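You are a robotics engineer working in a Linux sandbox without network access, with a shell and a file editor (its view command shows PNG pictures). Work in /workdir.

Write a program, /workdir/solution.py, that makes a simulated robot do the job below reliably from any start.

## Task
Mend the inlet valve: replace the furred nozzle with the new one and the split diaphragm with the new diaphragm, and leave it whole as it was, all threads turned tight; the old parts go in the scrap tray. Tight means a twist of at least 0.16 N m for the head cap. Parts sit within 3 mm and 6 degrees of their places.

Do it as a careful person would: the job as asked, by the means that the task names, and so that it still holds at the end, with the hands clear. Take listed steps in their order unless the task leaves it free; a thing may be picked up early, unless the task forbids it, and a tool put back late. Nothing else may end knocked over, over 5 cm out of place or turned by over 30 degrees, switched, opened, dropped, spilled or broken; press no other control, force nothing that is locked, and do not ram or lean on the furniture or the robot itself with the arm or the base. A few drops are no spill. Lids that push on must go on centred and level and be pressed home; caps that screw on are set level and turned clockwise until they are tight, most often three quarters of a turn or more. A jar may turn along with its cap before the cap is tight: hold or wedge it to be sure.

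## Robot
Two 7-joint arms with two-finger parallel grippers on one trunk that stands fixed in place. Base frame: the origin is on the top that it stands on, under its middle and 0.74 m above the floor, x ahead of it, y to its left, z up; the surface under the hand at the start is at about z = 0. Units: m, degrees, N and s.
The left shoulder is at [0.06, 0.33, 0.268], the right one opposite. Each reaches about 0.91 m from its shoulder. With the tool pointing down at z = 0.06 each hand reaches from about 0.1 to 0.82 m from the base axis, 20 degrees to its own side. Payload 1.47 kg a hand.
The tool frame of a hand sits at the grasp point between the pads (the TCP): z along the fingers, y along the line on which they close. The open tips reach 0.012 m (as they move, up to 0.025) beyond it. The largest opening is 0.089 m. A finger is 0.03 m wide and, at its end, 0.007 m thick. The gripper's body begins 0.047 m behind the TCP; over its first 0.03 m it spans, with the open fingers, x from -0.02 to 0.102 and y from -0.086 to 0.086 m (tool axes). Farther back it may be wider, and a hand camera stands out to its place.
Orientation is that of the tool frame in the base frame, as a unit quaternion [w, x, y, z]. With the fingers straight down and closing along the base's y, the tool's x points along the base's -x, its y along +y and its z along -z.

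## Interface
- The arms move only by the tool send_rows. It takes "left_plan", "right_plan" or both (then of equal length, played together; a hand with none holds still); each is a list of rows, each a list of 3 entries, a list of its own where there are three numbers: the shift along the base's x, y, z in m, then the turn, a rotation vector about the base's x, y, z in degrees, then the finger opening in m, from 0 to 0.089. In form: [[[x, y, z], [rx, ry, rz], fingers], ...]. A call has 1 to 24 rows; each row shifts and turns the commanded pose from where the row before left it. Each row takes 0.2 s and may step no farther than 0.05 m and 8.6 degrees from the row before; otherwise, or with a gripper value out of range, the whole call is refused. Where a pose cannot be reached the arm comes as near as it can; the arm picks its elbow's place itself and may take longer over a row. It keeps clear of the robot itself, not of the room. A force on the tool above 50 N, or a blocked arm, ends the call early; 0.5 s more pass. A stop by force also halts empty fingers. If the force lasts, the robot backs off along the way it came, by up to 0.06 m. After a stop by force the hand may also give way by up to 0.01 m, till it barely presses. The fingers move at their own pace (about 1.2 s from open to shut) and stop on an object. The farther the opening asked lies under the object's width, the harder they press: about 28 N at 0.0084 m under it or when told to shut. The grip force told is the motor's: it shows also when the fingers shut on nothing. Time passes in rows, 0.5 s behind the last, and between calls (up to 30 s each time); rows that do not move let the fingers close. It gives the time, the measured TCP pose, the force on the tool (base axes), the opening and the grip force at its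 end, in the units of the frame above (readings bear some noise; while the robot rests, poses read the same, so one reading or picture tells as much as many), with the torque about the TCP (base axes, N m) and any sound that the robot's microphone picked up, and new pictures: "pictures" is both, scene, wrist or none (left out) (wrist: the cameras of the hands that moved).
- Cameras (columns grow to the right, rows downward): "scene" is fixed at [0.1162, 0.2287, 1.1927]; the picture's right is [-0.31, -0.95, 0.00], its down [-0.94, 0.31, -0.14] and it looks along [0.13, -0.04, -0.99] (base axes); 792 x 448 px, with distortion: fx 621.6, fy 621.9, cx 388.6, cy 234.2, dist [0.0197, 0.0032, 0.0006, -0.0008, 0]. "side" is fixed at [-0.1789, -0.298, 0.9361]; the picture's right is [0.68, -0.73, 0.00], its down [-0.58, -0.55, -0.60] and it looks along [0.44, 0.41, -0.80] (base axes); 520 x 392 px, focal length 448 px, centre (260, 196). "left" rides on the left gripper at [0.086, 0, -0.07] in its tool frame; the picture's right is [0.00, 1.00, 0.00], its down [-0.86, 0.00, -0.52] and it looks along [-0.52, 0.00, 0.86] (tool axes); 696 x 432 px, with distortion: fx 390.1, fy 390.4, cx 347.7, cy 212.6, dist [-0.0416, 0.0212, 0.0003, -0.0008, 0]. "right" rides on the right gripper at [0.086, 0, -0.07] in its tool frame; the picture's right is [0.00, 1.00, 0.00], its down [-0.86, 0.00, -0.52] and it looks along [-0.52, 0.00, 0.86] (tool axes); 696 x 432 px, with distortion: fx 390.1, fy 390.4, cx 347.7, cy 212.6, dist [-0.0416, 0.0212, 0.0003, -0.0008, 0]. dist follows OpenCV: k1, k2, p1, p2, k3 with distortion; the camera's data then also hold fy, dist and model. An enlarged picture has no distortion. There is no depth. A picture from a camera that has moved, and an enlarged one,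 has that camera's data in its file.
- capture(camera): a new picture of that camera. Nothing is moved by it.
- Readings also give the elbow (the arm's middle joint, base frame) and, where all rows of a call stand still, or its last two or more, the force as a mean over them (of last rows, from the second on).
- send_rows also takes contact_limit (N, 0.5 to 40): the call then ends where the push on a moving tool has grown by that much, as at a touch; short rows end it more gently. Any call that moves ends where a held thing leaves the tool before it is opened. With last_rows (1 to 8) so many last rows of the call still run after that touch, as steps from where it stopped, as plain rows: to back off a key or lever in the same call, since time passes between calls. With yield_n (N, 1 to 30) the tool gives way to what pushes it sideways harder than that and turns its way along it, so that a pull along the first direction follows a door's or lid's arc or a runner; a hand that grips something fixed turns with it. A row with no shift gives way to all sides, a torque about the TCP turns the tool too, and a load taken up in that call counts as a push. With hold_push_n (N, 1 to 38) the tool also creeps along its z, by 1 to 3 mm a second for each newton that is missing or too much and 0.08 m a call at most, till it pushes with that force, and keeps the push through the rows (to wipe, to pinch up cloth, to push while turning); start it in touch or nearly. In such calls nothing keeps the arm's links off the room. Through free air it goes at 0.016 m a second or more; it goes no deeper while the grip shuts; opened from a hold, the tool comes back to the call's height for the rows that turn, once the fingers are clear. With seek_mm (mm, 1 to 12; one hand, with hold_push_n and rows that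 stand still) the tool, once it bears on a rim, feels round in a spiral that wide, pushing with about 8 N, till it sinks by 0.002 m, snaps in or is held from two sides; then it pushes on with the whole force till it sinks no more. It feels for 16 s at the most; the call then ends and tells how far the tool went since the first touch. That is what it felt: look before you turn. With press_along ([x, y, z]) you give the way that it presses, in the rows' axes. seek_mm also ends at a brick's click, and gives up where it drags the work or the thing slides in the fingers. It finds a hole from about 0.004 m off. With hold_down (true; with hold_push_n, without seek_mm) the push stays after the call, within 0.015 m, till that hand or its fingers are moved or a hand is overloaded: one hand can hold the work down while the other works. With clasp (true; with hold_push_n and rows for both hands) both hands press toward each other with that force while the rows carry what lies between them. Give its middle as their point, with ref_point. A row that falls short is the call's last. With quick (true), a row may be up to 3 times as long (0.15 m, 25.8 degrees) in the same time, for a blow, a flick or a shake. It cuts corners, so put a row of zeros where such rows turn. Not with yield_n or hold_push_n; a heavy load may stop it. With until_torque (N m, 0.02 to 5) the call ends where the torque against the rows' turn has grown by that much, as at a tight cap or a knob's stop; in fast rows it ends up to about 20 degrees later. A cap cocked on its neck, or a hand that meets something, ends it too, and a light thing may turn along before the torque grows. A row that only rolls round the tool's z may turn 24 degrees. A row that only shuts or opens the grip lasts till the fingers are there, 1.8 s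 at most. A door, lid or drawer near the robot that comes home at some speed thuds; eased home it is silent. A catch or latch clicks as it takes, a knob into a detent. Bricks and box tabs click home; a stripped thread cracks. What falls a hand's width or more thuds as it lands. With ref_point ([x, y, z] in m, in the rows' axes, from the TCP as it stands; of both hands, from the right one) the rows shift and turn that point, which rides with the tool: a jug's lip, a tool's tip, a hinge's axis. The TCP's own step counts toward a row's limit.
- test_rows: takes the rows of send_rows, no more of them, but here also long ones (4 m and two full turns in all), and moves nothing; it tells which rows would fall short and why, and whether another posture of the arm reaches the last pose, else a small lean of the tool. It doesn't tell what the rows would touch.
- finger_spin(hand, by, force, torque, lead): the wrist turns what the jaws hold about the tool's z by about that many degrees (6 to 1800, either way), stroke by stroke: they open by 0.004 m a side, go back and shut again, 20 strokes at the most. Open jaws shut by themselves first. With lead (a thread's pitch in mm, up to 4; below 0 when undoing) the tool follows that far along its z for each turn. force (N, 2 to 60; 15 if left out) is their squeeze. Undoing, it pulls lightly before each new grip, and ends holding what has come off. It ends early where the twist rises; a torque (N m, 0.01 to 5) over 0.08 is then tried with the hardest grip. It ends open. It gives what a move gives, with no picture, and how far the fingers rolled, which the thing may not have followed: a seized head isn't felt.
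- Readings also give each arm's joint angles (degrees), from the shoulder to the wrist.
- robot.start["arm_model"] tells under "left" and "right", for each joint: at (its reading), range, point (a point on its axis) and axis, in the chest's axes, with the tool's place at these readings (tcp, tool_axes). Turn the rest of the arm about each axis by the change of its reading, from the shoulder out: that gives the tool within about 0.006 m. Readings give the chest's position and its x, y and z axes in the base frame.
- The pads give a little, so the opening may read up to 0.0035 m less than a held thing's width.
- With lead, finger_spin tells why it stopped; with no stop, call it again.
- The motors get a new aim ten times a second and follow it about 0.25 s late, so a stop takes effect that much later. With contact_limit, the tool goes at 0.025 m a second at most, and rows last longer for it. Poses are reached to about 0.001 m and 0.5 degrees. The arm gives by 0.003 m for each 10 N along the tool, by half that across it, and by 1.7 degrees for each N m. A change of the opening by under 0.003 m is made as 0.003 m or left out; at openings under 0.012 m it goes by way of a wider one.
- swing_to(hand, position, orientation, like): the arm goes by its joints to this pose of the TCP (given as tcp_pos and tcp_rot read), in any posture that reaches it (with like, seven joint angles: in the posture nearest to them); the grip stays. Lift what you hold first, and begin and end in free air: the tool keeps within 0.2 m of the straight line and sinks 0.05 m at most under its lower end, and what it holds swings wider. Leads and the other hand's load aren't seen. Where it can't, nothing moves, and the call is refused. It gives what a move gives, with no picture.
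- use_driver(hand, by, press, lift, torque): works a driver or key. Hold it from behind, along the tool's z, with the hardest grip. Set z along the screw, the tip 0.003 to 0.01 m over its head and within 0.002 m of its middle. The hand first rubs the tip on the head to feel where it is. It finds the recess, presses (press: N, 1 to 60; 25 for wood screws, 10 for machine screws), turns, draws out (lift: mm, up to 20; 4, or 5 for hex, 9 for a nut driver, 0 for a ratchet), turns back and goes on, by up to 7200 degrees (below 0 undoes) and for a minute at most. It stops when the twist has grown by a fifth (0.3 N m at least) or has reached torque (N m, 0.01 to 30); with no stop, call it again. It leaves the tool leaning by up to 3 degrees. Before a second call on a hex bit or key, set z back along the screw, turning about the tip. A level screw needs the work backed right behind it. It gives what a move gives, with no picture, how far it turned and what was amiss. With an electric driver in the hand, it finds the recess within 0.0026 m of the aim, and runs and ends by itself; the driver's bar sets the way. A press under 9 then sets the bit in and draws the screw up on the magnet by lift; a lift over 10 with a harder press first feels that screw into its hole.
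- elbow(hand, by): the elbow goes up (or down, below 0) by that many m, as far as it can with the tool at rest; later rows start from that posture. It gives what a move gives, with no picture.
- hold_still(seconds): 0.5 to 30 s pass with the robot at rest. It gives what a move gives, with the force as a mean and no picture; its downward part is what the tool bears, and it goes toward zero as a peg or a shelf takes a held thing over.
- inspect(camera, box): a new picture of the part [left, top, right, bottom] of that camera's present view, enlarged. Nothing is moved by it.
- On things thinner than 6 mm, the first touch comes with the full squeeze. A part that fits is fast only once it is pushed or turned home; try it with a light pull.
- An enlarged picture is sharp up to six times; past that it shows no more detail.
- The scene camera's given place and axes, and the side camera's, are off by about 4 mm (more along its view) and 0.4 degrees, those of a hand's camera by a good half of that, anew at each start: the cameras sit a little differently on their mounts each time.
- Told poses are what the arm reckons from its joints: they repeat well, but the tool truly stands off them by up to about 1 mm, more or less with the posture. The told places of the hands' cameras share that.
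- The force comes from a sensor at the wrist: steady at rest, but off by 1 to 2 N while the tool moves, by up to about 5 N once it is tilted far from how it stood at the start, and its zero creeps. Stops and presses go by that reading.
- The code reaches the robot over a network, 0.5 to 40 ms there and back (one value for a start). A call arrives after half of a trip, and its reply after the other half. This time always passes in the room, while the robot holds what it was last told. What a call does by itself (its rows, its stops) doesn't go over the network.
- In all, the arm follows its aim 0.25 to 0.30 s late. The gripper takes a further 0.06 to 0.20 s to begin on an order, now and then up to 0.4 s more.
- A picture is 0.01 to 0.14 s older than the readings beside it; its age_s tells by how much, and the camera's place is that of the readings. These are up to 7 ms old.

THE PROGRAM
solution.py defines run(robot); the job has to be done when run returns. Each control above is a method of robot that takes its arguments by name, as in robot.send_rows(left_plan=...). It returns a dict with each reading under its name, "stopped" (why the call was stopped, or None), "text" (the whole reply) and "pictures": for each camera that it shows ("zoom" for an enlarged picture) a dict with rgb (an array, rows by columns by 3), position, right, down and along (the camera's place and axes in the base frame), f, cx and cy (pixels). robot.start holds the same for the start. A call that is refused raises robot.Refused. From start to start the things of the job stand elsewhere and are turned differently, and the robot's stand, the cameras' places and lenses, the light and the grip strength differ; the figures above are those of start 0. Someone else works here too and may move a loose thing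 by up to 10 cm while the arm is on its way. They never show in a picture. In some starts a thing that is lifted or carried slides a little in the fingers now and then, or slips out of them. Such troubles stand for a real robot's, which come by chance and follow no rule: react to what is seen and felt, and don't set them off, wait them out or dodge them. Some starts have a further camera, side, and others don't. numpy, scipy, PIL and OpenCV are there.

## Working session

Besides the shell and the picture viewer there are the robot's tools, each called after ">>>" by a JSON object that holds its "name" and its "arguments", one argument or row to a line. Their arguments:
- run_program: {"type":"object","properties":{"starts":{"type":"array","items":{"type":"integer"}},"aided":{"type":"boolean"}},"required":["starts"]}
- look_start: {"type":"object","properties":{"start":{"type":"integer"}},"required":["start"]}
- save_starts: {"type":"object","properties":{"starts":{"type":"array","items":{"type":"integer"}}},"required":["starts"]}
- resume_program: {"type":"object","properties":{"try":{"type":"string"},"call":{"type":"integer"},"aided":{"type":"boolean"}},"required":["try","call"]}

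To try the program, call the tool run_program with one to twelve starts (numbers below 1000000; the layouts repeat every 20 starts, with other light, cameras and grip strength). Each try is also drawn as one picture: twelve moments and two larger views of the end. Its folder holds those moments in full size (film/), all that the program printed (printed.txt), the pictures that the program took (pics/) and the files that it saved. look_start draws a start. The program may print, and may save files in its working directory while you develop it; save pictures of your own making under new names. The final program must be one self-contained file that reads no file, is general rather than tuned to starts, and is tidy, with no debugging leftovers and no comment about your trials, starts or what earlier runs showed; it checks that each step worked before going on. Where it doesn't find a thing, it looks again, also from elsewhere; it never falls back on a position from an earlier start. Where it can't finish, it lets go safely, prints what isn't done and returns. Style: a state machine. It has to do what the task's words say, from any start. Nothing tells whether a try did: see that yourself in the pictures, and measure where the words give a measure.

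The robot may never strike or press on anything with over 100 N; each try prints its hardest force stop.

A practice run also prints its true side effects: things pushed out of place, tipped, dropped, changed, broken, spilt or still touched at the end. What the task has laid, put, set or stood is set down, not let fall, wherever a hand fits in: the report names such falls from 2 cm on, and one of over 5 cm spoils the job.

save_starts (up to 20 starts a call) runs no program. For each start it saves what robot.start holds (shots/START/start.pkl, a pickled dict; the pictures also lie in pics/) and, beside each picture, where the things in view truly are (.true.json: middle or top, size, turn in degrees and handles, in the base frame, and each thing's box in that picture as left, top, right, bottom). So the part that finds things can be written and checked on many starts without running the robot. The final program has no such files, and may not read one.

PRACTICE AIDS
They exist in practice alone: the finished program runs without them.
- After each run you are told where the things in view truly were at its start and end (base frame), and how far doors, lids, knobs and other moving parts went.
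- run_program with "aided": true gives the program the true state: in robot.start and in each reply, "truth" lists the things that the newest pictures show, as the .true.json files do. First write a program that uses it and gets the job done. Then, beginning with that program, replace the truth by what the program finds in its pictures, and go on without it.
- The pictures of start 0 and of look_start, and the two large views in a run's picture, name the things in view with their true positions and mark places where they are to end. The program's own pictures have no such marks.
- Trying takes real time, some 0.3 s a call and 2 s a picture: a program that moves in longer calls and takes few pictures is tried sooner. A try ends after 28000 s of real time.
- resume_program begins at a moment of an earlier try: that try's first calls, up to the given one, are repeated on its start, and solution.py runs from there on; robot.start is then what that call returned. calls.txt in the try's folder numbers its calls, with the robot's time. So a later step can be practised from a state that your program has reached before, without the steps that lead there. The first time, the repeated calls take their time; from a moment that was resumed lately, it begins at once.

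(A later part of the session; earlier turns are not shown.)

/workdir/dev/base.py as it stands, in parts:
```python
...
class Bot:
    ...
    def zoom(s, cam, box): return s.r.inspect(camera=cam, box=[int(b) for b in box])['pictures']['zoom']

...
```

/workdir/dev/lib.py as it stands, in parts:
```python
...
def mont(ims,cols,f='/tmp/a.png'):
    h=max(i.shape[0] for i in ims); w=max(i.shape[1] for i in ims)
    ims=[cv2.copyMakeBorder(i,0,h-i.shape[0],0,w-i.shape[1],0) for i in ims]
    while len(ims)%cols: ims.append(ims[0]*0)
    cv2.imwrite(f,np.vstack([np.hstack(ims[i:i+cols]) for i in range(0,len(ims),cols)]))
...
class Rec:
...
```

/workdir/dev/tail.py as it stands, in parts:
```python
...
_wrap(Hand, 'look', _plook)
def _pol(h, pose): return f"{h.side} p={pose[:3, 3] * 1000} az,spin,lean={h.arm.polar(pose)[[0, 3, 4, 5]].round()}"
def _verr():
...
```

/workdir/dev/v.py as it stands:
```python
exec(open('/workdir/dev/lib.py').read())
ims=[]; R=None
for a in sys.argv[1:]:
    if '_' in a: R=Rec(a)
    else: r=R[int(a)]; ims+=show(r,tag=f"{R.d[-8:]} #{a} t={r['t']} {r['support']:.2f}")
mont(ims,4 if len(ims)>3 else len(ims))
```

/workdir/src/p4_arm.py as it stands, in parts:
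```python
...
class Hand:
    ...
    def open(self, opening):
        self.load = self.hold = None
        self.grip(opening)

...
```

View /tmp/a.png

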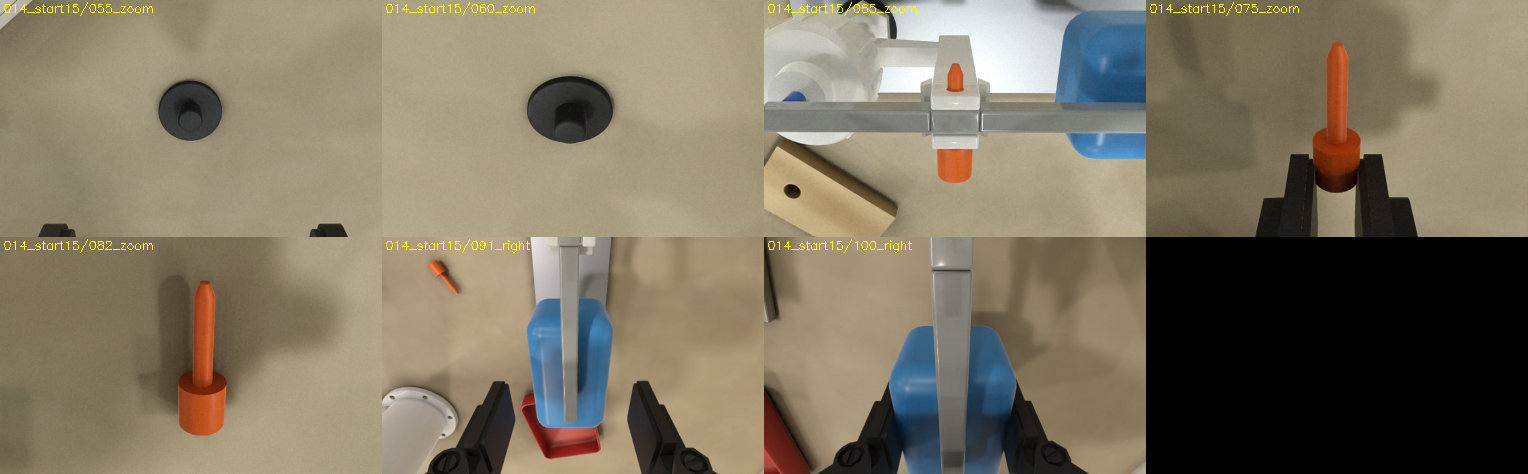

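>>> {"name": "run_program", "arguments": {
  "starts": [15,4],
  "aided": true
}}

```text
start 15: the program ran to its end; ended at 1171 s after 704 calls; force stops 0; side effects: iv arm is still touched; picture: runs/015_start15/film.png
truly, at the start (base frame, m): new nozzle middle [0.379, 0.112, 0.014], turned 91.0 degrees; new diaphragm middle [0.393, 0.244, 0.007], turned -108.0 degrees; float arm middle [0.33, -0.073, 0.147], turned -90.0 degrees; pivot pin middle [0.327, -0.035, 0.177], turned -90.0 degrees; head cap middle [0.33, 0.025, 0.141], turned -90.0 degrees; scrap tray top [0.318, -0.342, 0.004], turned -77.0 degrees; leaflet middle [0.608, 0.156, 0.133], turned -74.0 degrees; spares block middle [0.189, 0.075, 0.009], turned -127.0 degrees; scrap tray middle [0.318, -0.342, 0.015], turned -77.0 degrees
truly, at the end (base frame, m): new nozzle middle [0.329, 0.025, 0.127], turned 76.0 degrees; new diaphragm middle [0.33, 0.024, 0.148], turned -139.0 degrees; float arm middle [0.329, -0.071, 0.201], turned -90.0 degrees; pivot pin middle [0.288, 0.203, 0.007], turned 29.0 degrees; head cap middle [0.33, 0.025, 0.142], turned 8.0 degrees; furred nozzle middle [0.324, -0.303, 0.018], turned -149.0 degrees; split diaphragm middle [0.338, -0.374, 0.011], turned -164.0 degrees; scrap tray top [0.318, -0.342, 0.004], turned -77.0 degrees; scrap tray middle [0.318, -0.342, 0.015], turned -77.0 degrees; spares block middle [0.189, 0.075, 0.009], turned -127.0 degrees; leaflet middle [0.608, 0.156, 0.133], turned -74.0 degrees
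[668] Could not set the head cap on: the head cap does not go into its seat.
[971] Could not fit the float arm: the seat of the float arm does not show.
[1010] Could not fit the float arm: the seat of the float arm does not show.
[1051] Could not fit the float arm: the seat of the float arm does not show.
[1092] Could not fit the float arm: the seat of the float arm does not show.
[1131] Could not fit the float arm: the seat of the float arm does not show.
[1171] Could not fit the float arm: the seat of the float arm does not show.
[1171] Not done: fit the float arm; push the pivot pin in; check the whole and take the hands away

start 4: the program ran to its end; ended at 954 s after 569 calls; force stops 0; side effects: none; picture: runs/015_start4/film.png
truly, at the start (base frame, m): new nozzle middle [0.454, -0.153, 0.014], turned -139.0 degrees; new diaphragm middle [0.386, 0.153, 0.007], turned 53.0 degrees; float arm middle [0.33, -0.173, 0.147], turned -90.0 degrees; pivot pin middle [0.327, -0.135, 0.177], turned -90.0 degrees; head cap middle [0.33, -0.075, 0.141], turned -90.0 degrees; scrap tray top [0.247, -0.447, 0.004], turned -55.0 degrees; leaflet middle [0.61, 0.153, 0.133], turned -93.0 degrees; spares block middle [0.198, -0.029, 0.009], turned -95.0 degrees; scrap tray middle [0.247, -0.447, 0.015], turned -55.0 degrees
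truly, at the end (base frame, m): new nozzle middle [0.33, -0.075, 0.127], turned -110.0 degrees; new diaphragm middle [0.33, -0.075, 0.148], turned 36.0 degrees; float arm middle [0.331, -0.173, 0.147], turned -90.0 degrees; pivot pin middle [0.327, -0.135, 0.177], turned -91.0 degrees; head cap middle [0.33, -0.075, 0.141], turned -85.0 degrees; furred nozzle middle [0.24, -0.452, 0.018], turned -165.0 degrees; split diaphragm middle [0.282, -0.469, 0.011], turned -165.0 degrees; scrap tray top [0.247, -0.447, 0.004], turned -55.0 degrees
[544] Could not fit the new nozzle: the new nozzle does not go into its seat.
[954] The valve is mended.
```

```bash
cd /workdir; sed -n '8,200p' runs/015_start4/log.txt | sed 's/merit -1.00 //; s/  */ /g; s/az,spin,lean/a/' | cut -c1-200
```

```text
 42.2 c30 26s find new nozzle
 42.2 c30 26s examine new nozzle [ 457.7 -156.6 8. ]
 77.3 c38 31s examined new nozzle True #31 sup 0.76 share 1.00 merit 0.76 moved [0.2 0.2 0. 0. 0. 0. ] err [ 0.4 -0.3 -0.5] tilt 0/0 yaw -29.7|0/-139.0
 77.3 c38 31s find new diaphragm
 77.3 c38 31s examine new diaphragm [386.1 154.3 6.5]
 92.2 c46 35s examined new diaphragm True #41 sup 0.92 share 1.00 merit 0.92 moved [ 0.2 -0.2 0. 0. 0. 0. ] err [ 0.2 -0.4 -0.5] tilt 0/0 yaw 165.5|0/53.0
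 92.2 c46 35s == PULL_PIN
 92.2 c46 40s choose pivot pin cost 2.08 right p=[ 298.2 -135.5 197.5] a=[ 39. -39. -0. 0.] hold [28.5 0. 20.5] pitch 90
 105.3 c50 40s sight_seat pivot pin #42 sup 0.78 share 0.40 moved [-0.4 0.4 0. 0. 0. 0. ] valve err [-0.1 -0.1] yaw -0.08
 110.2 c53 40s closed pivot pin w=12.8 F=[-0.1 0.2 0. ]
 112.8 c54 40s place right p=[327.1 56.8 27. ] a=[55. 80. -0. 0.]
 119.5 c58 40s sight_load pivot pin #43 sup 0.70 share 0.94 moved [-0.1 0. 0.3 0. 2.9 0. ] err [ 1.1 -1.3 0.9] tilt 90/93 yaw 144.7|135/45.0 | before err [ 1.1 -1.3 0.9] tilt 90/93 yaw 144.7|135/45.0
 123.8 c60 40s feel True left [0.3 0.1 5.5] F [0.3 0.2 0.6] right p=[327.4 56.9 28.5] a=[55. 79. 0. 0.]
 127.5 c64 41s sight_part pivot pin #44 sup 0.76 share 1.00 merit 0.76 moved [-0.8 -1.4 0. 0. 0. 0.1] err [ 1.2 -1.4 -0.5] tilt 90/90 yaw 135.1|135/45.0
 127.5 c64 41s == LIFT_FLOAT
 127.5 c64 66s choose float arm cost 0.73 right p=[ 329.7 -222.1 153.3] a=[22. 68. -0. 0.] hold [49. 0. 6.2] pitch 0
 158.5 c68 66s sight_seat float arm #45 sup 0.93 share 0.63 moved [-0. -0.2 0. 0. 0. 0. ] valve err [-0.1 -0.3] yaw -0.08
 163.4 c71 66s closed float arm w=54.0 F=[0. 0.1 0.3]
 165.1 c72 67s place right p=[ 492.5 -322.4 43.3] a=[ 1. 59. -0. -0.]
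 169.1 c76 67s sight_load float arm #46 sup 0.94 share 0.56 moved [-0. -0.1 -2.6 0. 1.8 0. ] err [-0.5 -0.9 2.8] tilt 2/0 yaw -119.7|-124/-120.0 | before err [-0.4 -0.9 0.1] tilt 0/0 yaw -119.7|91/-12
 173.1 c78 67s feel True left [-0.5 -0.3 6. ] F [ 0.3 -0.2 0.1] right p=[ 492.1 -322.6 44.2] a=[ 1. 59. -2. 1.]
 176.8 c82 67s sight_part float arm #47 sup 0.94 share 0.75 merit 0.94 moved [-0.6 -0.5 0. 0. 0. 0.5] err [-0.6 -0.5 0.1] tilt 0/0 yaw -119.5|0/-120.0
 176.8 c82 67s == UNSCREW_CAP
 183.8 c86 69s sight_seat head cap #48 sup 0.38 share 1.00 moved [-0.1 0.9 0. 0. 0. 0. ] valve err [-0.2 0.5] yaw -0.08
 190.7 c91 69s closed head cap w=50.8 F=[ 1.8 -2.3 1.1]
 289.1 c158 70s == LIFT_CAP
 289.1 c158 75s choose head cap cost 1.60 right p=[329.8 -74.5 154.3] a=[43. 2. -0. 0.] hold [0. 0. 2.9] pitch 0
 298.9 c162 75s sight_seat head cap #49 sup 0.33 share 1.00 moved [-0.9 -1.8 0. 0. 0. 0. ] valve err [-1.1 -1.3] yaw -0.08
 303.8 c165 75s closed head cap w=50.8 F=[-0.1 0. 0.2]
 306.6 c166 76s place right p=[ 454. -490. 31.9] a=[-22. 7. 0. 0.]
 313.3 c170 76s sight_load head cap #50 sup 0.51 share 0.93 moved [-0. -0. -0.3 0. -5. 0. ] err [-3. 0. 0.2] tilt 5/0 yaw -60.0|-16/-146.0 | before err [-3. 0. -0.1] tilt 0/0 yaw -59.9|-53/-146.0
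 317.4 c172 76s feel True left [0.6 0.6 6.2] F [-0.2 0. 0.1] right p=[ 454.3 -489.4 33.8] a=[-22. 7. 1. -5.]
 321.1 c176 76s sight_part head cap #51 sup 0.37 share 1.00 merit 0.37 moved [3.3 1.5 0. 0. 0. 0. ] err [-1.7 0.5 -0. ] tilt 0/0 yaw -60.0|0/-144.0
 321.1 c176 76s == SCRAP_DIAPHRAGM
 321.1 c176 138s choose split diaphragm cost 0.94 right p=[327.1 -78.1 173.9] a=[43. 2. -0. 15.] hold [ 9.4 0. 24.9] pitch 15
 357.1 c180 138s sight_seat split diaphragm #52 sup 0.89 share 0.98 moved [1.4 0.9 0. 0. 0. 0. ] valve err [ 0.4 -0.3] yaw -0.08
 362.1 c183 138s closed split diaphragm w=10.5 F=[ 0.2 -0.1 -0.1]
 363.4 c184 138s place right p=[ 278.2 -466.3 36.9] a=[-32. 2. -1. 15.]
 370.8 c189 138s sight_load split diaphragm #53 sup 0.37 share 0.74 moved [ 0. 0.1 -2.7 0. -15. 0. ] err [-0.4 -0.5 2.6] tilt 15/0 yaw -76.2|-29/-165.0 | before err [-1. -0.1 -0. ] tilt 0/0 yaw -75.2|
 374.2 c191 138s feel True left [-0.3 -0.5 10.1] F [ 0. -0.1 0. ] right p=[ 272.1 -463.4 38.7] a=[-32. 2. 0. 0.]
 378.1 c195 139s sight_part split diaphragm #54 sup 0.87 share 1.00 merit 0.70 moved [ 0.6 -1.1 0. 0. 0. 0. ] err [-0.9 0.2 -0.5] tilt 0/0 yaw -75.0|0/-165.0
 378.1 c195 139s == LIFT_RING
 378.1 c195 141s choose seat ring cost 1.07 right p=[330.4 -75.3 152.4] a=[43. 2. -0. 0.] hold [ 0. -0. 19.4] pitch 0
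 386.5 c199 141s sight_seat seat ring #55 sup 0.83 share 0.96 moved [-0.1 -0.3 0. 0. 0. 0. ] valve err [ 0.3 -0.6] yaw -0.08
 391.2 c202 141s closed seat ring w=38.9 F=[ 0.1 -0.4 -0.1]
 393.2 c203 141s place right p=[ 370. -595. 30.4] a=[-41. -4. 0. 0.]
 401.1 c208 141s sight_load seat ring #56 sup 0.66 share 1.00 moved [ 0.1 -0. 0.5 0. 0. 0. ] err [-1.2 0.2 0.4] tilt 0/0 yaw -90.0|72/180.0 | before err [-1.2 0.2 0.4] tilt 0/0 yaw -90.0|72/180.0
 405.8 c210 141s feel True left [-0.2 -0.2 4.5] F [-0.3 -0.3 0.5] right p=[ 369.8 -595.2 30.9] a=[-41. -4. -0. 0.]
 409.7 c214 142s sight_part seat ring #57 sup 0.87 share 1.00 merit 0.78 moved [-0.1 -0.3 0. 0. 0. -0. ] err [-1.1 -0.3 0. ] tilt 0/0 yaw -90.0|0/180.0
 409.7 c214 142s == SCRAP_NOZZLE
 409.7 c214 212s choose furred nozzle cost 1.59 right p=[334.6 -71.3 153.1] a=[43. 2. -0. 15.] hold [ 1. 0. 27.3] pitch 15
 446.9 c219 213s sight_seat furred nozzle #58 sup 0.74 share 0.96 moved [0. 0.4 0. 0. 0. 0. ] valve err [ 0.4 -0.2] yaw -0.08
 451.7 c222 213s closed furred nozzle w=16.0 F=[ 0.2 -0.3 -0.1]
 453.5 c223 213s place right p=[ 245.2 -455.7 44.1] a=[-34. 4. -1. 15.]
 461.2 c228 213s sight_load furred nozzle #59 sup 0.57 share 0.93 moved [-0.1 0.2 -0.1 0. 0.2 0. ] err [-0.1 -0.4 0.5] tilt 0/0 yaw -75.1|-119/-165.0 | before err [-0.1 -0.4 0.5] tilt 0/0 yaw -75.1|-1
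 465.6 c230 213s feel True left [-0.3 0.1 4.3] F [-0.3 -0.4 0. ] right p=[ 244.9 -455.6 44.4] a=[-34. 4. -1. 15.]
 469.5 c234 213s sight_part furred nozzle #60 sup 0.84 share 1.00 merit 0.81 moved [-0.4 0.2 0. 0. 0. 0. ] err [-0.5 -0.6 -0.5] tilt 0/0 yaw -75.0|0/-165.0
 469.5 c234 213s == FIT_NOZZLE
 469.5 c234 224s choose new nozzle cost 0.35 right p=[ 454.4 -153.3 39.4] a=[24. 6. -0. 0.] hold [ 0. 0. 25.9] pitch 0
 485.1 c238 224s sight_part new nozzle #61 sup 0.79 share 1.00 merit 0.79 moved [-0.1 -0.6 0. 0. 0. 0. ] err [ 0.3 -0.8 -0.5] tilt 0/0 yaw -29.7|0/-139.0
 490.0 c241 224s closed new nozzle w=15.5 F=[ 0. -0.5 0.2]
 491.2 c242 224s place right p=[330.4 -75.2 152.4] a=[43. 1. 0. -0.]
 495.2 c246 224s sight_seat new nozzle #62 sup 0.76 share 0.96 moved [ 0. -0.2 0. 0. 0. 0. ] valve err [ 0.4 -0.4] yaw -0.08
 495.2 c247 224s sight_load new nozzle #63 sup 0.60 share 0.89 moved [-0.2 0.1 -1.5 0. -3.5 0. ] err [ 0.8 -0.9 2. ] tilt 3/0 yaw -15.1|43/-124.0 | before err [ 0.8 -0.6 0.5] tilt 0/0 yaw -15.0|-64/-1
 499.6 c250 224s feel True left [ 0.2 0.2 14.8] F [-0.6 -0.4 0.3] right p=[329.6 -76. 162.7] a=[43. 1. 0. -3.]
 502.8 c253 224s feel True left [-0.1 0.2 16.4] F [-0.5 -0.4 0.2] right p=[330.8 -76. 164.3] a=[43. 2. 0. -3.]
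 505.5 c256 224s feel True left [ 0.6 -0.1 16.6] F [-0.3 -0.3 0.1] right p=[330. -74.8 164.5] a=[43. 1. 0. -4.]
 511.0 c259 224s feel True left [ 0.5 -0. 5.3] F [ 0.6 -0.1 0.5] right p=[328.4 -76.2 153.2] a=[43. 1. -0. -4.]
 517.1 c262 224s feel True left [-0.2 0.6 5. ] F [0.7 1. 0.6] right p=[329.2 -77.1 152.9] a=[43. 1. 0. -3.]
 520.8 c265 224s feel True left [-0.3 -0.5 16.7] F [-0.7 0. 0.1] right p=[331.9 -76.7 164.6] a=[43. 2. 0. -3.]
 523.5 c268 225s feel True left [-0.5 -0.4 17.3] F [-0.4 -0.2 0.1] right p=[330.9 -74.6 165.2] a=[43. 1. -0. -4.]
 526.4 c271 225s feel True left [-0. 0.2 17.3] F [-0.1 -0.6 0.3] right p=[329.4 -73.2 165.2] a=[44. 1. -0. -4.]
 529.3 c274 225s feel True left [ 0.7 -0.3 16.4] F [-0.5 -0.6 0.7] right p=[328.2 -74.5 164.3] a=[44. 1. -0. -4.]
 532.5 c277 225s feel True left [ 0.5 0.5 16.8] F [ 1.9 -1. 1.1] right p=[327.1 -75.7 164.7] a=[44. 1. 0. -3.]
 536.8 c281 225s feel True left [-0.3 0.1 16.1] F [2.1 0.9 1.1] right p=[327.2 -78. 164. ] a=[43. 2. -0. -4.]
 539.9 c284 225s feel True left [-0.3 0.5 16.6] F [-0.3 1.1 1. ] right p=[329.1 -78.5 164.5] a=[43. 2. 0. -3.]
 542.8 c287 225s feel True left [-0.4 -0.5 17. ] F [-0.5 0.6 0.3] right p=[331. -78.6 164.9] a=[43. 2. 0. -4.]
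 543.6 c288 225s last fit #63 sup 0.60 share 0.89 moved [-0.2 0.1 -1.5 0. -3.5 0. ]
 543.6 c288 225s PRINT Could not fit the new nozzle: the new nozzle does not go into its seat.
 543.6 c288 225s place right p=[411.3 55. 37.9] a=[48. 12. 1. -3.]
 547.3 c292 225s sight_load new nozzle #64 sup 0.66 share 0.90 moved [-0.2 0. 0.3 0. 0. 0. ] err [ 0.4 -0.8 1.7] tilt 0/4 yaw -0.2|-11/-110.0 | before err [ 0.4 -0.8 1.7] tilt 0/4 yaw -0.2|-11/-110.0
 551.6 c294 225s feel True left [ 0.2 -0.5 5.7] F [-0.1 0.1 0.5] right p=[411.5 54.5 39.6] a=[48. 12. 1. -3.]
 555.3 c298 225s sight_part new nozzle #65 sup 0.84 share 1.00 merit 0.84 moved [0.5 0. 0. 0. 0. 0. ] err [ 0.5 -1. -0.5] tilt 0/0 yaw 0.0|0/-110.0
 555.3 c298 225s == FIT_NOZZLE
 555.3 c298 232s choose new nozzle cost 0.49 right p=[412.5 56. 39.4] a=[48. -3. 0. 0.] hold [ 0. 0. 25.9] pitch 0
 564.8 c302 233s sight_part new nozzle #66 sup 0.79 share 1.00 merit 0.79 moved [-0.1 -0. 0. 0. 0. 0. ] err [ 0.5 -1. -0.5] tilt 0/0 yaw 0.0|0/-110.0
 569.7 c305 233s closed new nozzle w=16.0 F=[-0.1 0. 0.3]
 570.8 c306 233s place right p=[330.4 -75.4 152.4] a=[43. 2. -0. -0.]
 575.0 c310 233s sight_seat new nozzle #67 sup 0.77 share 0.96 moved [-0.1 0.2 0. 0. 0. 0. ] valve err [ 0.3 -0.2] yaw -0.08
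 575.0 c311 233s sight_load new nozzle #68 sup 0.64 share 0.94 moved [-0.2 0.2 -1.3 0. -3.3 0. ] err [ 0. -0.9 0.8] tilt 3/0 yaw 0.3|40/-110.0 | before err [ 0. -0.7 -0.5] tilt 0/0 yaw 0.3|-23/-110.0
 579.5 c314 233s feel True left [-0.1 -0.2 14.3] F [-0.5 -0.8 0.5] right p=[329.2 -76.1 162.3] a=[43. 2. 0. -3.]
 582.6 c317 233s feel True left [-0.4 0.6 15.9] F [-0.8 -0.3 0.5] right p=[330.4 -75.3 163.9] a=[43. 2. 0. -3.]
 585.6 c320 233s feel True left [ 0.3 -0.1 16.8] F [-0.5 -0.9 0.3] right p=[329.6 -74.5 164.8] a=[43. 2. 0. -3.]
 589.0 c323 233s feel True left [ 0.2 -0.6 14.2] F [ 0.3 -0.6 -0.2] right p=[328. -76.5 162.2] a=[43. 1. 0. -3.]
 594.4 c326 233s feel True left [-0.4 0.7 4.6] F [-0.3 -0.1 0.5] right p=[328.9 -76.7 152.6] a=[43. 2. 0. -3.]
 598.3 c330 233s sight_seat new nozzle #69 sup 0.51 share 1.00 moved [0.3 0.1 0. 0. 0. 0. ] valve err [ 0.5 -0.1] yaw -0.08
 598.3 c331 233s seated new nozzle #70 sup 0.81 share 0.70 merit 0.81 moved [-0.7 -0.8 0. 0. 0. 0. ] err [ 0.5 -0.1 -0.5] tilt 0/0 yaw -0.0|0/-110.0
 598.3 c331 233s == FIT_RING
 598.3 c331 234s choose seat ring cost 0.03 right p=[ 369.9 -595.3 30.4] a=[-41. -4. 0. 0.] hold [-0. -0. 19.4] pitch 0
 607.0 c336 235s sight_part seat ring #71 sup 0.88 share 1.00 merit 0.77 moved [-0.1 -0.3 0. 0. 0. -0. ] err [-1.3 -0.6 0. ] tilt 0/0 yaw -90.0|0/180.0
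 612.0 c339 235s closed seat ring w=38.9 F=[-0.5 -0.1 0.1]
 613.1 c340 235s place right p=[330.6 -75.2 152.4] a=[43. 2. -0. 0.]
 621.0 c345 235s sight_seat seat ring #72 sup 0.62 share 0.91 moved [-0.2 -0.3 0. 0. 0. 0. ] valve err [ 0.3 -0.5] yaw -0.08
 621.0 c346 235s sight_load seat ring #73 sup 0.69 share 1.00 moved [-0.2 0.1 -0. 0. 0.2 0. ] err [ 0.9 -0.8 0.1] tilt 0/0 yaw -0.2|167/-90.0 | before err [ 0.9 -0.8 0.1] tilt 0/0 yaw -0.2|167/-90.0
 629.3 c349 235s feel True left [ 0.5 -0.1 3.6] F [-0.3 -0.3 0.7] right p=[330.9 -75.6 153. ] a=[43. 2. -0. -0.]
 633.0 c353 236s sight_seat seat ring #74 sup 0.72 share 0.94 moved [ 0.4 -0.3 0. 0. 0. 0. ] valve err [ 0.7 -0.8] yaw -0.08
 633.0 c354 236s seated seat ring #75 sup 0.88 share 0.93 merit 0.82 moved [ 0. -0. 0. 0. 0. 0.] err [ 0.7 -0.8 0. ] tilt 0/0 yaw -0.0|0/-90.0
 633.0 c354 236s == FIT_DIAPHRAGM
 633.0 c354 237s choose new diaphragm cost 0.57 right p=[386.2 152.6 29.9] a=[56. 4. -0. 0.] hold [ 0. 0. 23.4] pitch 0
 638.7 c358 237s sight_part new diaphragm #76 sup 0.88 share 1.00 merit 0.88 moved [ 0.5 -0.1 0. 0. 0. 0. ] err [ 0.7 -0.4 -0.5] tilt 0/0 yaw 165.5|0/53.0
 643.6 c361 237s closed new diaphragm w=10.5 F=[-0.3 -0.4 0.3]
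 644.8 c362 237s place right p=[330.8 -75.8 170.9] a=[43. 1. -0. -0.]
 649.4 c366 237s sight_seat new diaphragm #77 sup 0.89 share 0.93 moved [ 0.1 -0. 0. 0. 0. 0. ] valve err [ 0.8 -0.9] yaw -0.08
 649.4 c367 237s sight_load new diaphragm #78 sup 0.35 share 0.57 moved [-0. 0. 0.2 0. 9.5 0. ] err [ 0.5 -0.4 -0.2] tilt 10/1 yaw 150.3|-134/38.0 | before err [ 0.5 -0.4 0. ] tilt 0/1 yaw 150.5|-57/3
 654.2 c370 237s feel True left [ 0. -0.1 4.5] F [-0.2 -0.7 0.3] right p=[333.7 -73.1 172.3] a=[43. 2. 0. 9.]
 658.1 c374 238s sight_seat new diaphragm #79 sup 0.83 share 0.99 moved [0.3 0.2 0. 0. 0. 0. ] valve err [ 1.2 -0.6] yaw -0.08
 658.1 c375 238s seated new diaphragm #80 sup 0.75 share 0.85 merit 0.75 moved [-0.1 -0.1 0. 0. 0. 0. ] err [ 1.2 -0.6 -0.5] tilt 0/0 yaw 150.0|0/36.0
 658.1 c375 238s == FIT_CAP
 658.1 c375 242s choose head cap cost 0.74 right p=[ 457.3 -488.5 31.9] a=[-22. 7. -0. 0.] hold [0. 0. 2.9] pitch 0
 668.4 c379 242s sight_part head cap #81 sup 0.47 share 1.00 merit 0.47 moved [ 1.8 -1.4 0. 0. 0. -0. ] err [ 0.2 -1. -0. ] tilt 0/0 yaw -60.0|0/-144.0
 673.3 c382 242s closed head cap w=50.8 F=[-0.6 -0.5 0.4]
 674.5 c383 242s place right p=[331.2 -75.6 154.3] a=[43. 2. -0. 0.]
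 681.0 c387 242s sight_seat head cap #82 sup 0.84 share 0.86 moved [-0.3 0.3 0. 0. 0. 0. ] valve err [ 0.8 -0.3] yaw -0.08
 681.0 c388 243s sight_load head cap #83 sup 0.56 share 0.92 moved [ 0.2 -0.2 -0. 0. 1.4 0. ] err [ 0.4 -0.3 0.5] tilt 0/0 yaw -0.2|-75/-84.0 | before err [ 0.4 -0.3 0.5] tilt 0/0 yaw -0.2|-75/-84.0
 692.4 c392 243s feel True left [-0.3 0.4 3.3] F [-0.2 -0.4 0.2] right p=[330.6 -74.9 154.6] a=[43. 1. 0. -0.]
 696.1 c396 243s sight_seat head cap #84 sup 0.34 share 1.00 moved [-1.9 -1.2 0. 0. 0. 0. ] valve err [-1. -1.6] yaw -0.08
 696.1 c397 243s seated head cap #85 sup 0.39 share 1.00 merit 0.35 moved [-0.1 -0.1 0. 0. 0. 0. ] err [-1. -1.6 0.4] tilt 0/0 yaw -0.0|0/-84.0
 696.1 c397 243s == TIGHTEN_CAP
 700.1 c401 244s sight_seat head cap #86 sup 0.36 share 1.00 moved [ 1.1 -0.1 0. 0. 0. 0. ] valve err [ 0. -1.7] yaw -0.08
 706.8 c406 244s closed head cap w=50.8 F=[2.1 0.7 0.1]
 713.6 c410 244s twist -45 -48 False T=0.050 F=[-2.9 2.7 2.4] z=121.8
 715.3 c412 244s twist -48 -51 False T=0.040 F=[-2.9 2.9 2.3] z=121.7
 717.1 c414 244s twist -51 -54 False T=0.050 F=[-3.1 2.8 2.4] z=121.7
 719.1 c416 245s twist -54 -57 False T=0.040 F=[-2.8 2.3 2.3] z=121.7
 861.1 c505 245s STOP stopped in row 16 (right hand): the torque grew by the amount asked; the commanded pose is now the measured one
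 861.1 c505 245s twist 45 -45 True T=-0.120 F=[-0.2 0.7 0. ] z=112.6
 863.1 c507 245s twist -12 -15 False T=0.170 F=[-0.5 0.4 -0.1] z=112.5
 865.1 c509 245s twist -15 -18 False T=0.170 F=[-3.5 0.5 0.5] z=112.5
 867.0 c511 245s twist -18 -21 False T=0.220 F=[-3.3 1. 0.7] z=112.5
 869.2 c513 245s twist -21 -24 False T=0.260 F=[-3.7 1.2 1.1] z=112.5
 871.2 c515 245s twist -24 -27 False T=0.290 F=[-3.3 0.8 0.6] z=112.5
 873.1 c517 245s twist -27 -30 False T=0.300 F=[-3.2 0.7 0.6] z=112.4
 875.1 c519 245s twist -30 -33 False T=0.310 F=[-3. 0.8 0.7] z=112.4
 877.1 c521 245s twist -33 -36 False T=0.740 F=[-3.1 -0.2 0.7] z=112.4
 880.6 c524 245s == FIT_FLOAT
 880.6 c524 248s choose float arm cost 0.17 right p=[ 492.2 -323.1 43.3] a=[ 1. 60. -0. 0.] hold [49. 0. 6.2] pitch 0
 888.4 c528 248s sight_part float arm #87 sup 0.97 share 0.70 merit 0.97 moved [ 0.3 0.3 0. 0. 0. -0.2] err [-0.3 -0.2 0.1] tilt 0/0 yaw -119.7|0/-120.0
 893.3 c531 248s closed float arm w=54.0 F=[-0.3 -0.2 0.4]
 894.4 c532 248s place right p=[ 329.9 -223.7 153.3] a=[21. 68. 0. -0.]
 899.1 c536 248s sight_seat float arm #88 sup 0.75 share 0.52 moved [0.9 1.8 0. 0. 0. 0. ] valve err [0.9 0.1] yaw -0.08
 899.1 c537 249s sight_load float arm #89 sup 0.89 share 0.54 moved [ 0.2 -0.1 -1.6 0. 0.6 0. ] err [0.1 0.5 0.2] tilt 0/0 yaw -89.8|49/-90.0 | before err [0.1 0.5 0.2] tilt 0/0 yaw -89.8|49/-90.0
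 906.8 c540 249s feel True left [-0.2 0.2 3.3] F [-0.3 -0.5 0.5] right p=[ 330.5 -221.8 153.6] a=[22. 68. 0. 0.]
 910.3 c544 249s sight_seat float arm #90 sup 0.92 share 0.65 moved [-0.1 -0.4 0. 0. 0. 0. ] valve err [ 0.8 -0.4] yaw -0.08
 910.3 c545 249s seated float arm #91 sup 0.97 share 0.72 merit 0.97 moved [-0.1 -0.3 0. 0. 0. 0.2] err [ 0.7 -0.4 0.1] tilt 0/0 yaw -90.1|0/-90.0
 910.3 c545 249s == FIT_PIN
 910.3 c545 252s choose pivot pin cost 1.73 right p=[326.4 55.5 27. ] a=[55. 80. -0. -0.] hold [28.5 0. 20.5] pitch 90
 919.4 c549 253s sight_part pivot pin #92 sup 0.74 share 1.00 merit 0.74 moved [ 0.1 0.2 0. 0. 0. -0.2] err [ 1.3 -1.2 -0.5] tilt 90/90 yaw 135.0|135/45.0
 924.3 c552 253s closed pivot pin w=12.8 F=[-0.7 -0.1 -0.2]
 925.5 c553 253s place right p=[ 298.7 -135.3 197.5] a=[ 39. -39. -0. -0.]
 932.0 c557 253s sight_seat pivot pin #93 sup 0.87 share 0.28 moved [-0.6 0.5 0. 0. 0. 0. ] valve err [0.2 0.2] yaw -0.08
 932.0 c558 253s sight_load pivot pin #94 sup 0.67 share 0.94 moved [ 0.1 0.1 -0.7 0. -1.2 0. ] err [-1.4 -0. -1.1] tilt 90/89 yaw 155.3|0/-90.0 | before err [-1.4 -0. -1.1] tilt 90/89 yaw 155.3|0/-90
 942.9 c562 253s feel True left [-3.3 0.2 -0.5] F [-1.2 -0.3 -0.3] right p=[ 297.8 -134.6 197. ] a=[ 39. -39. 0. 0.]
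 946.8 c566 253s sight_seat pivot pin #95 sup 0.75 share 0.66 moved [ 0.5 -0.4 0. 0. 0. 0. ] valve err [ 0.7 -0.2] yaw -0.08
 946.8 c567 254s seated pivot pin #96 sup 0.75 share 0.45 merit 0.75 moved [1.1 0.2 0. 0. 0. 0. ] err [ 0.1 -0.2 0. ] tilt 90/94 yaw -0.1|-0/-91.0
 946.8 c567 254s == CHECK
 954.5 c569 254s PRINT The valve is mended.
```

```bash
cd /workdir; sed -n '/FIT_NOZZLE/,$p' runs/015_start15/log.txt | sed 's/merit -1.00 //; s/  */ /g; s/az,spin,lean/a/' | cut -c1-200 | head -82
```

```text
 446.2 c247 77s == FIT_NOZZLE
 446.2 c247 97s choose new nozzle cost 0.63 right p=[379.2 112. 39.4] a=[54. 6. -0. 0.] hold [ 0. 0. 25.9] pitch 0
 471.9 c251 97s sight_part new nozzle #58 sup 0.84 share 1.00 merit 0.84 moved [-0.2 -0.1 0. 0. 0. 0. ] err [-0.1 -0.1 -0.5] tilt 0/0 yaw 44.5|0/91.0
 476.8 c254 97s closed new nozzle w=15.7 F=[0.1 0. 0.1]
 478.0 c255 97s place right p=[329.7 25. 152.4] a=[53. -7. -0. -0.]
 481.6 c259 97s sight_seat new nozzle #59 sup 0.79 share 1.00 moved [0.1 0.2 0. 0. 0. 0. ] valve err [-0.1 0.2] yaw 0.25
 481.6 c260 98s sight_load new nozzle #60 sup 0.69 share 0.92 moved [-0.2 0.1 -1.3 0. -2.7 0. ] err [-0.3 -1. 0.8] tilt 3/0 yaw 29.9|53/76.0 | before err [-0.2 -0.7 -0.5] tilt 0/0 yaw 29.9|123/76.0
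 486.2 c263 98s feel True left [-0. -0.2 14.3] F [-0.1 -0.4 0.3] right p=[329.1 24.4 162.4] a=[53. -7. -0. -3.]
 489.2 c266 98s feel True left [-0.1 0.1 16. ] F [-0.4 -0.2 0.5] right p=[330.5 24.7 164.1] a=[53. -7. -0. -3.]
 492.1 c269 98s feel True left [ 0.2 0.3 16.5] F [ 0.2 -0.3 0. ] right p=[329.3 26.4 164.6] a=[53. -8. -0. -3.]
 497.7 c272 98s feel True left [ 0.4 -0.7 4.3] F [ 1. -0.7 0.5] right p=[328. 23.9 152.4] a=[53. -7. -0. -3.]
 501.4 c276 98s sight_seat new nozzle #61 sup 0.54 share 0.97 moved [-0. 0.2 0. 0. 0. 0. ] valve err [-0.1 0.4] yaw 0.25
 501.4 c277 98s seated new nozzle #62 sup 0.93 share 0.69 merit 0.93 moved [-1. -0.5 0. 0. 0. 0. ] err [ 0.9 0.4 -0.5] tilt 0/0 yaw 30.0|0/76.0
 501.4 c277 98s == FIT_RING
 501.4 c277 99s choose seat ring cost 0.04 right p=[ 496. -153.4 30.4] a=[22. -7. 0. 0.] hold [ 0. 0. 19.4] pitch 0
 507.9 c281 100s sight_part seat ring #63 sup 0.87 share 1.00 merit 0.61 moved [ 0.1 -0.1 0. 0. 0. 0. ] err [0.1 0.5 0. ] tilt 0/0 yaw -45.0|0/-136.0
 512.9 c284 100s closed seat ring w=38.7 F=[ 0.4 -0.2 0.1]
 514.0 c285 100s place right p=[329.8 25.4 152.4] a=[53. 7. 0. 0.]
 519.1 c289 100s sight_seat seat ring #64 sup 0.57 share 1.00 moved [0. 0. 0. 0. 0. 0.] valve err [-0.1 0.4] yaw 0.25
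 519.1 c290 100s sight_load seat ring #65 sup 0.72 share 0.99 moved [ 0.2 0. -0.2 0. 0.6 0. ] err [-0.1 -1.1 -0.6] tilt 0/0 yaw -0.3|-156/-91.0 | before err [-0.1 -1.1 -0.6] tilt 0/0 yaw -0.3|-156/-91
 526.9 c293 100s feel True left [-0.1 0. 4.6] F [-0.1 -0.3 0.2] right p=[329.7 25.5 154. ] a=[53. 7. -0. 0.]
 530.9 c297 101s sight_seat seat ring #66 sup 0.85 share 0.95 moved [-0.5 -0.4 0. 0. 0. 0. ] valve err [-0.7 0.1] yaw 0.25
 530.9 c298 101s seated seat ring #67 sup 0.89 share 0.93 merit 0.89 moved [0.1 0. 0. 0. 0. 0. ] err [-0.7 0.1 0. ] tilt 0/0 yaw -0.0|0/-91.0
 530.9 c298 101s == FIT_DIAPHRAGM
 530.9 c298 102s choose new diaphragm cost 0.57 left p=[392.9 243. 29.9] a=[-15. -0. 0. 0.] hold [ 0. 0. 23.4] pitch 0
 549.4 c305 103s sight_part new diaphragm #68 sup 0.89 share 1.00 merit 0.89 moved [-0.8 1.5 0. 0. 0. 0. ] err [-1. 0.5 -0.5] tilt 0/0 yaw 179.9|0/-108.0
 554.4 c308 103s closed new diaphragm w=10.2 F=[-1. -0.8 -0.3]
 555.6 c309 103s place left p=[329.3 25.1 170.9] a=[-49. 4. 0. 0.]
 560.0 c313 103s sight_seat new diaphragm #69 sup 0.91 share 0.79 moved [-0. 0.7 0. 0. 0. 0. ] valve err [-0.7 0.7] yaw 0.25
 560.0 c314 103s sight_load new diaphragm #70 sup 0.41 share 0.57 moved [-0. -0.2 -0.4 0. 6.1 0. ] err [-0.4 0.8 -0.4] tilt 6/1 yaw 150.4|134/-138.0 | before err [-0.5 0.7 -0.8] tilt 0/1 yaw 150.3|31/
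 565.0 c317 103s feel True left [ 0.3 -0.1 4.1] F [-1.2 -0.8 -0.4] left p=[331.2 23.7 171.5] a=[-48. 4. -0. 6.]
 569.0 c321 103s sight_seat new diaphragm #71 sup 0.89 share 1.00 moved [-0.1 0. 0. 0. 0. 0. ] valve err [-0.8 0.7] yaw 0.25
 569.0 c322 104s seated new diaphragm #72 sup 0.87 share 0.86 merit 0.87 moved [-0.3 0.1 0. 0. 0. 0. ] err [-0.8 1.7 -0.5] tilt 0/0 yaw 150.0|0/-139.0
 569.0 c322 104s == FIT_CAP
 569.0 c322 109s choose head cap cost 0.73 left p=[496.2 476.1 31.9] a=[19. -4. 0. 0.] hold [-0. 0. 2.9] pitch 0
 582.4 c327 109s sight_part head cap #73 sup 0.50 share 1.00 merit 0.39 moved [-0.1 -0.2 0. 0. 0. 0. ] err [-3. -0. -0.] tilt 0/0 yaw 60.0|0/63.0
 587.3 c330 110s closed head cap w=50.9 F=[-1.2 -0.8 0. ]
 588.5 c331 110s place left p=[329.2 25.8 154.3] a=[-48. 3. 0. 0.]
 596.5 c336 110s sight_seat head cap #74 sup 0.80 share 0.99 moved [ 0.2 -0.2 0. 0. 0. 0. ] valve err [-0.6 0.5] yaw 0.25
 596.5 c337 110s sight_load head cap #75 sup 0.47 share 0.96 moved [ 0.1 0. 0.1 0. -8.5 0. ] err [-2.9 3.6 -0.5] tilt 9/0 yaw 0.3|-46/3.0 | before err [-2.9 3.7 -0.4] tilt 0/0 yaw -0.0|-117/3.0
 602.7 c340 110s feel True left [-0.5 -0.4 26.8] F [-1.2 -0.5 0.6] left p=[328.5 25.5 178.1] a=[-49. 4. 1. -8.]
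 608.2 c343 110s feel True left [ 0.2 0.1 26.8] F [-1.2 -0.3 0.3] left p=[330.7 26. 178.1] a=[-48. 3. 0. -9.]
 613.6 c346 110s feel True left [ 0.1 0.3 27. ] F [-1.5 -0.6 0.6] left p=[329.1 27.7 178.3] a=[-48. 3. 1. -8.]
 618.7 c349 110s feel True left [ 0.4 -0.1 27. ] F [-1.2 -0.6 0.5] left p=[327.9 25.8 178.3] a=[-49. 4. 0. -9.]
 623.9 c352 110s feel True left [-0.4 0.2 26.7] F [-1.2 -0.7 0.2] left p=[328.6 24.6 178. ] a=[-49. 4. 0. -9.]
 629.1 c355 110s feel True left [-0.3 -0.5 26.6] F [-1.3 -0.9 0.4] left p=[331.5 25.4 177.9] a=[-48. 3. 1. -8.]
 634.3 c358 110s feel True left [-0. -0.2 26.9] F [-1.3 -0.7 0.5] left p=[331. 27.7 178.2] a=[-48. 3. 1. -8.]
 639.8 c361 110s feel True left [ 0.2 0.1 26.8] F [-1.4 -0.6 -0.1] left p=[329.2 28.8 178.1] a=[-48. 3. 0. -9.]
 645.1 c364 110s feel True left [-0.1 0.3 26.4] F [-1.5 -0.7 0.5] left p=[327. 28.2 177.7] a=[-48. 3. 1. -8.]
 650.4 c367 111s feel True left [ 0.5 0.1 26.7] F [-1.4 -0.7 0.1] left p=[326.7 26. 178. ] a=[-49. 4. 0. -9.]
 655.7 c370 111s feel True left [-0.4 0. 26.9] F [-1.5 -0.6 0.5] left p=[326.7 24. 178.2] a=[-49. 4. 1. -9.]
 661.2 c373 111s feel True left [-0.2 0.4 26.2] F [-1.3 -0.6 0.6] left p=[328.8 23.5 177.5] a=[-49. 4. 1. -8.]
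 666.6 c376 111s feel True left [ 0.3 -0.3 26.3] F [-1.1 -0.8 0.5] left p=[331.3 23.7 177.6] a=[-48. 3. 0. -9.]
 667.8 c377 111s last fit #75 sup 0.47 share 0.96 moved [ 0.1 0. 0.1 0. -8.5 0. ]
 667.8 c377 111s PRINT Could not set the head cap on: the head cap does not go into its seat.
 667.8 c377 111s place left p=[495.5 475.9 31.9] a=[19. -4. -1. -9.]
 674.5 c381 111s sight_load head cap #76 sup 0.44 share 0.95 moved [ 0. -0. -0.3 0. 1.8 0. ] err [-4.3 -0.5 -0.9] tilt 0/8 yaw 60.3|-116/63.0 | before err [-4.3 -0.5 -0.9] tilt 0/8 yaw 60.3|-116/63.0
 678.6 c383 111s feel True left [ 0. -0.2 5.9] F [-1.4 -0.8 0.4] left p=[495.5 475.7 33.8] a=[18. -3. -0. -9.]
 682.6 c387 111s sight_part head cap #77 sup 0.48 share 1.00 merit 0.45 moved [3.7 1. 0. 0. 0. 0. ] err [-2.3 0. -0. ] tilt 0/0 yaw 60.0|0/64.0
 682.6 c387 111s == FIT_CAP
 682.6 c387 116s choose head cap cost 0.73 left p=[499.7 477. 31.9] a=[18. -3. 0. 0.] hold [0. 0. 2.9] pitch 0
 689.8 c391 116s sight_part head cap #78 sup 0.50 share 1.00 merit 0.39 moved [-0.9 -0.4 0. 0. 0. 0. ] err [-3.2 -0.4 -0. ] tilt 0/0 yaw 60.0|0/64.0
 694.7 c394 116s closed head cap w=50.9 F=[-1.1 -0.9 0.2]
 695.9 c395 116s place left p=[329.4 25.5 154.3] a=[-48. 4. -0. -0.]
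 703.9 c400 117s sight_seat head cap #79 sup 0.79 share 0.99 moved [ 0.2 -0.1 0. 0. 0. 0. ] valve err [-0.4 0.4] yaw 0.25
 703.9 c401 117s sight_load head cap #80 sup 0.45 share 0.90 moved [ 0.1 0.1 -1.4 0. 1. 0. ] err [-2.4 3.1 0.9] tilt 1/0 yaw -0.0|118/4.0 | before err [-2.4 3.3 -0.5] tilt 0/0 yaw -0.0|44/4.0
 714.9 c405 117s feel True left [-1. 1.6 3.9] F [-4. 3.1 2.4] left p=[328.6 27.2 153.8] a=[-48. 3. -0. 1.]
 721.1 c411 117s sight_seat head cap #81 sup 0.38 share 1.00 moved [-1.9 2.1 0. 0. 0. 0. ] valve err [-2.3 2.6] yaw 0.25
 721.1 c412 118s seated head cap #82 sup 0.44 share 1.00 merit 0.39 moved [-0. 0. 0. 0. 0. 0.] err [-2.3 2.6 0.4] tilt 0/0 yaw -0.0|0/4.0
 721.1 c412 118s == TIGHTEN_CAP
 725.2 c416 119s sight_seat head cap #83 sup 0.41 share 1.00 moved [1.7 0.3 0. 0. 0. 0. ] valve err [-0.6 2.8] yaw 0.25
 732.1 c421 119s closed head cap w=50.9 F=[-2.9 -3.2 1. ]
 768.2 c443 119s twist -45 -48 False T=0.050 F=[ 3.3 -2.5 0.1] z=119.9
 770.0 c445 119s twist -48 -51 False T=0.050 F=[ 3.6 -2.3 0. ] z=119.9
 771.8 c447 119s twist -51 -54 False T=0.040 F=[ 3.7 -2. 0.4] z=119.8
 773.6 c449 119s twist -54 -57 False T=0.040 F=[ 3.8 -2. 0.2] z=119.8
 813.8 c474 119s twist -45 -48 False T=0.050 F=[ 6.4 -7. -0.3] z=117.3
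 815.8 c476 119s twist -48 -51 False T=0.040 F=[ 4.3 -3.9 -0.4] z=117.3
 817.8 c478 119s twist -51 -54 False T=0.050 F=[ 3.8 -4.1 -0.3] z=117.3
 819.8 c480 119s twist -54 -57 False T=0.050 F=[ 3.9 -3.8 -0.4] z=117.2
 830.7 c487 119s twist -45 -48 False T=0.040 F=[ 1.7 -2.9 0. ] z=116.6
 832.5 c489 119s twist -48 -51 False T=0.050 F=[ 6.2 -7.1 -0.5] z=116.6
```

```bash
cd /workdir; grep -n "last fit" runs/015_start15/log.txt | head -3; python3 dev/v.py 015_start4 48 49 50 51 81 83 84 63 78 53 015_start15 73 75 81 60 85 87
```

```text
118: 667.8 c377  111s  last fit #75 sup 0.47 share 0.96 merit -1.00 moved [ 0.1  0.   0.1  0.  -8.5  0. ]
177: 970.6 c584  125s  last fit #85 sup 0.00 share 0.00 merit -1.00 moved [0. 0. 0. 0. 0. 0.]
188:1010.4 c608  131s  last fit #89 sup 0.00 share 0.00 merit -1.00 moved [0. 0. 0. 0. 0. 0.]
```

View /tmp/a.png

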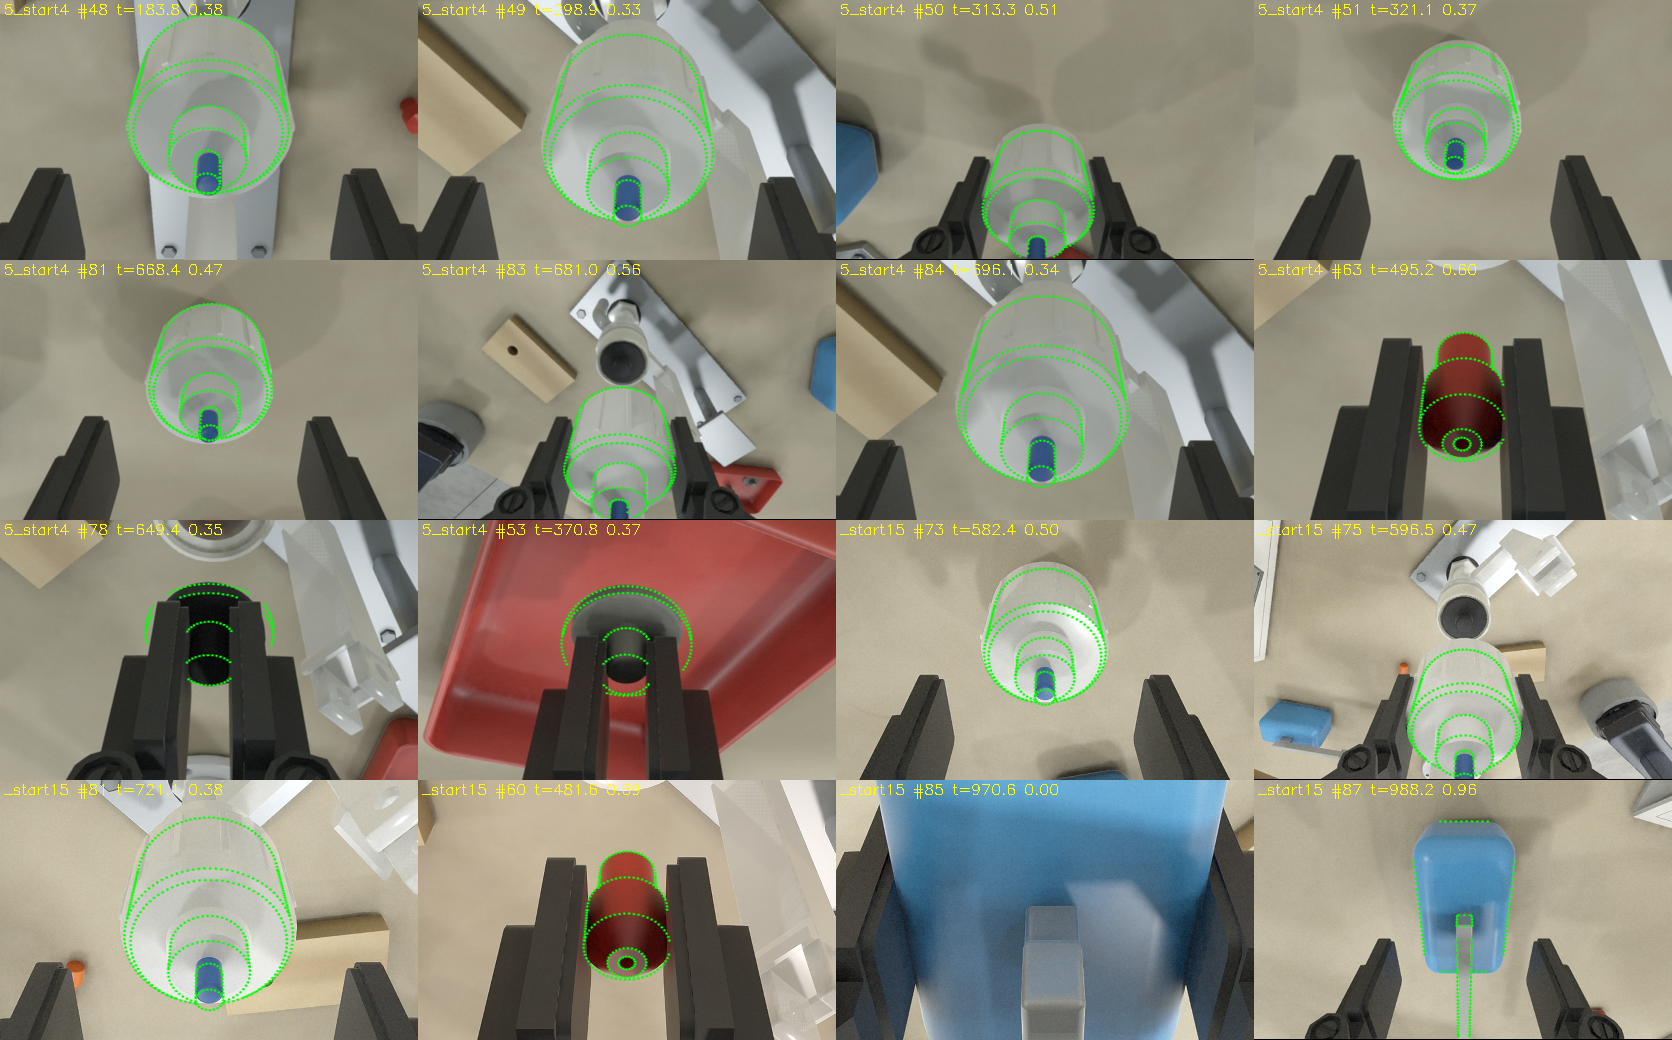

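```bash
cd /workdir; cat > dev/t17.py <<'E'
exec(open('/workdir/dev/lib.py').read())
R=Rec('015_start4'); ims=[]
for k in (48,81):
    v=R[k]['views'][0]; im=cv2.resize(v.rgb[:,148:548,::-1],None,fx=1.7,fy=1.7,interpolation=cv2.INTER_CUBIC); ims.append(cv2.normalize(im,None,-120,300,cv2.NORM_MINMAX))
for f in sorted(glob.glob('runs/003_start0/pics/0[5-7]*zoom.png'))[:4]: ims.append(cv2.imread(f))
mont(ims,2)
E
python3 dev/t17.py
```

```text
(no output)
```

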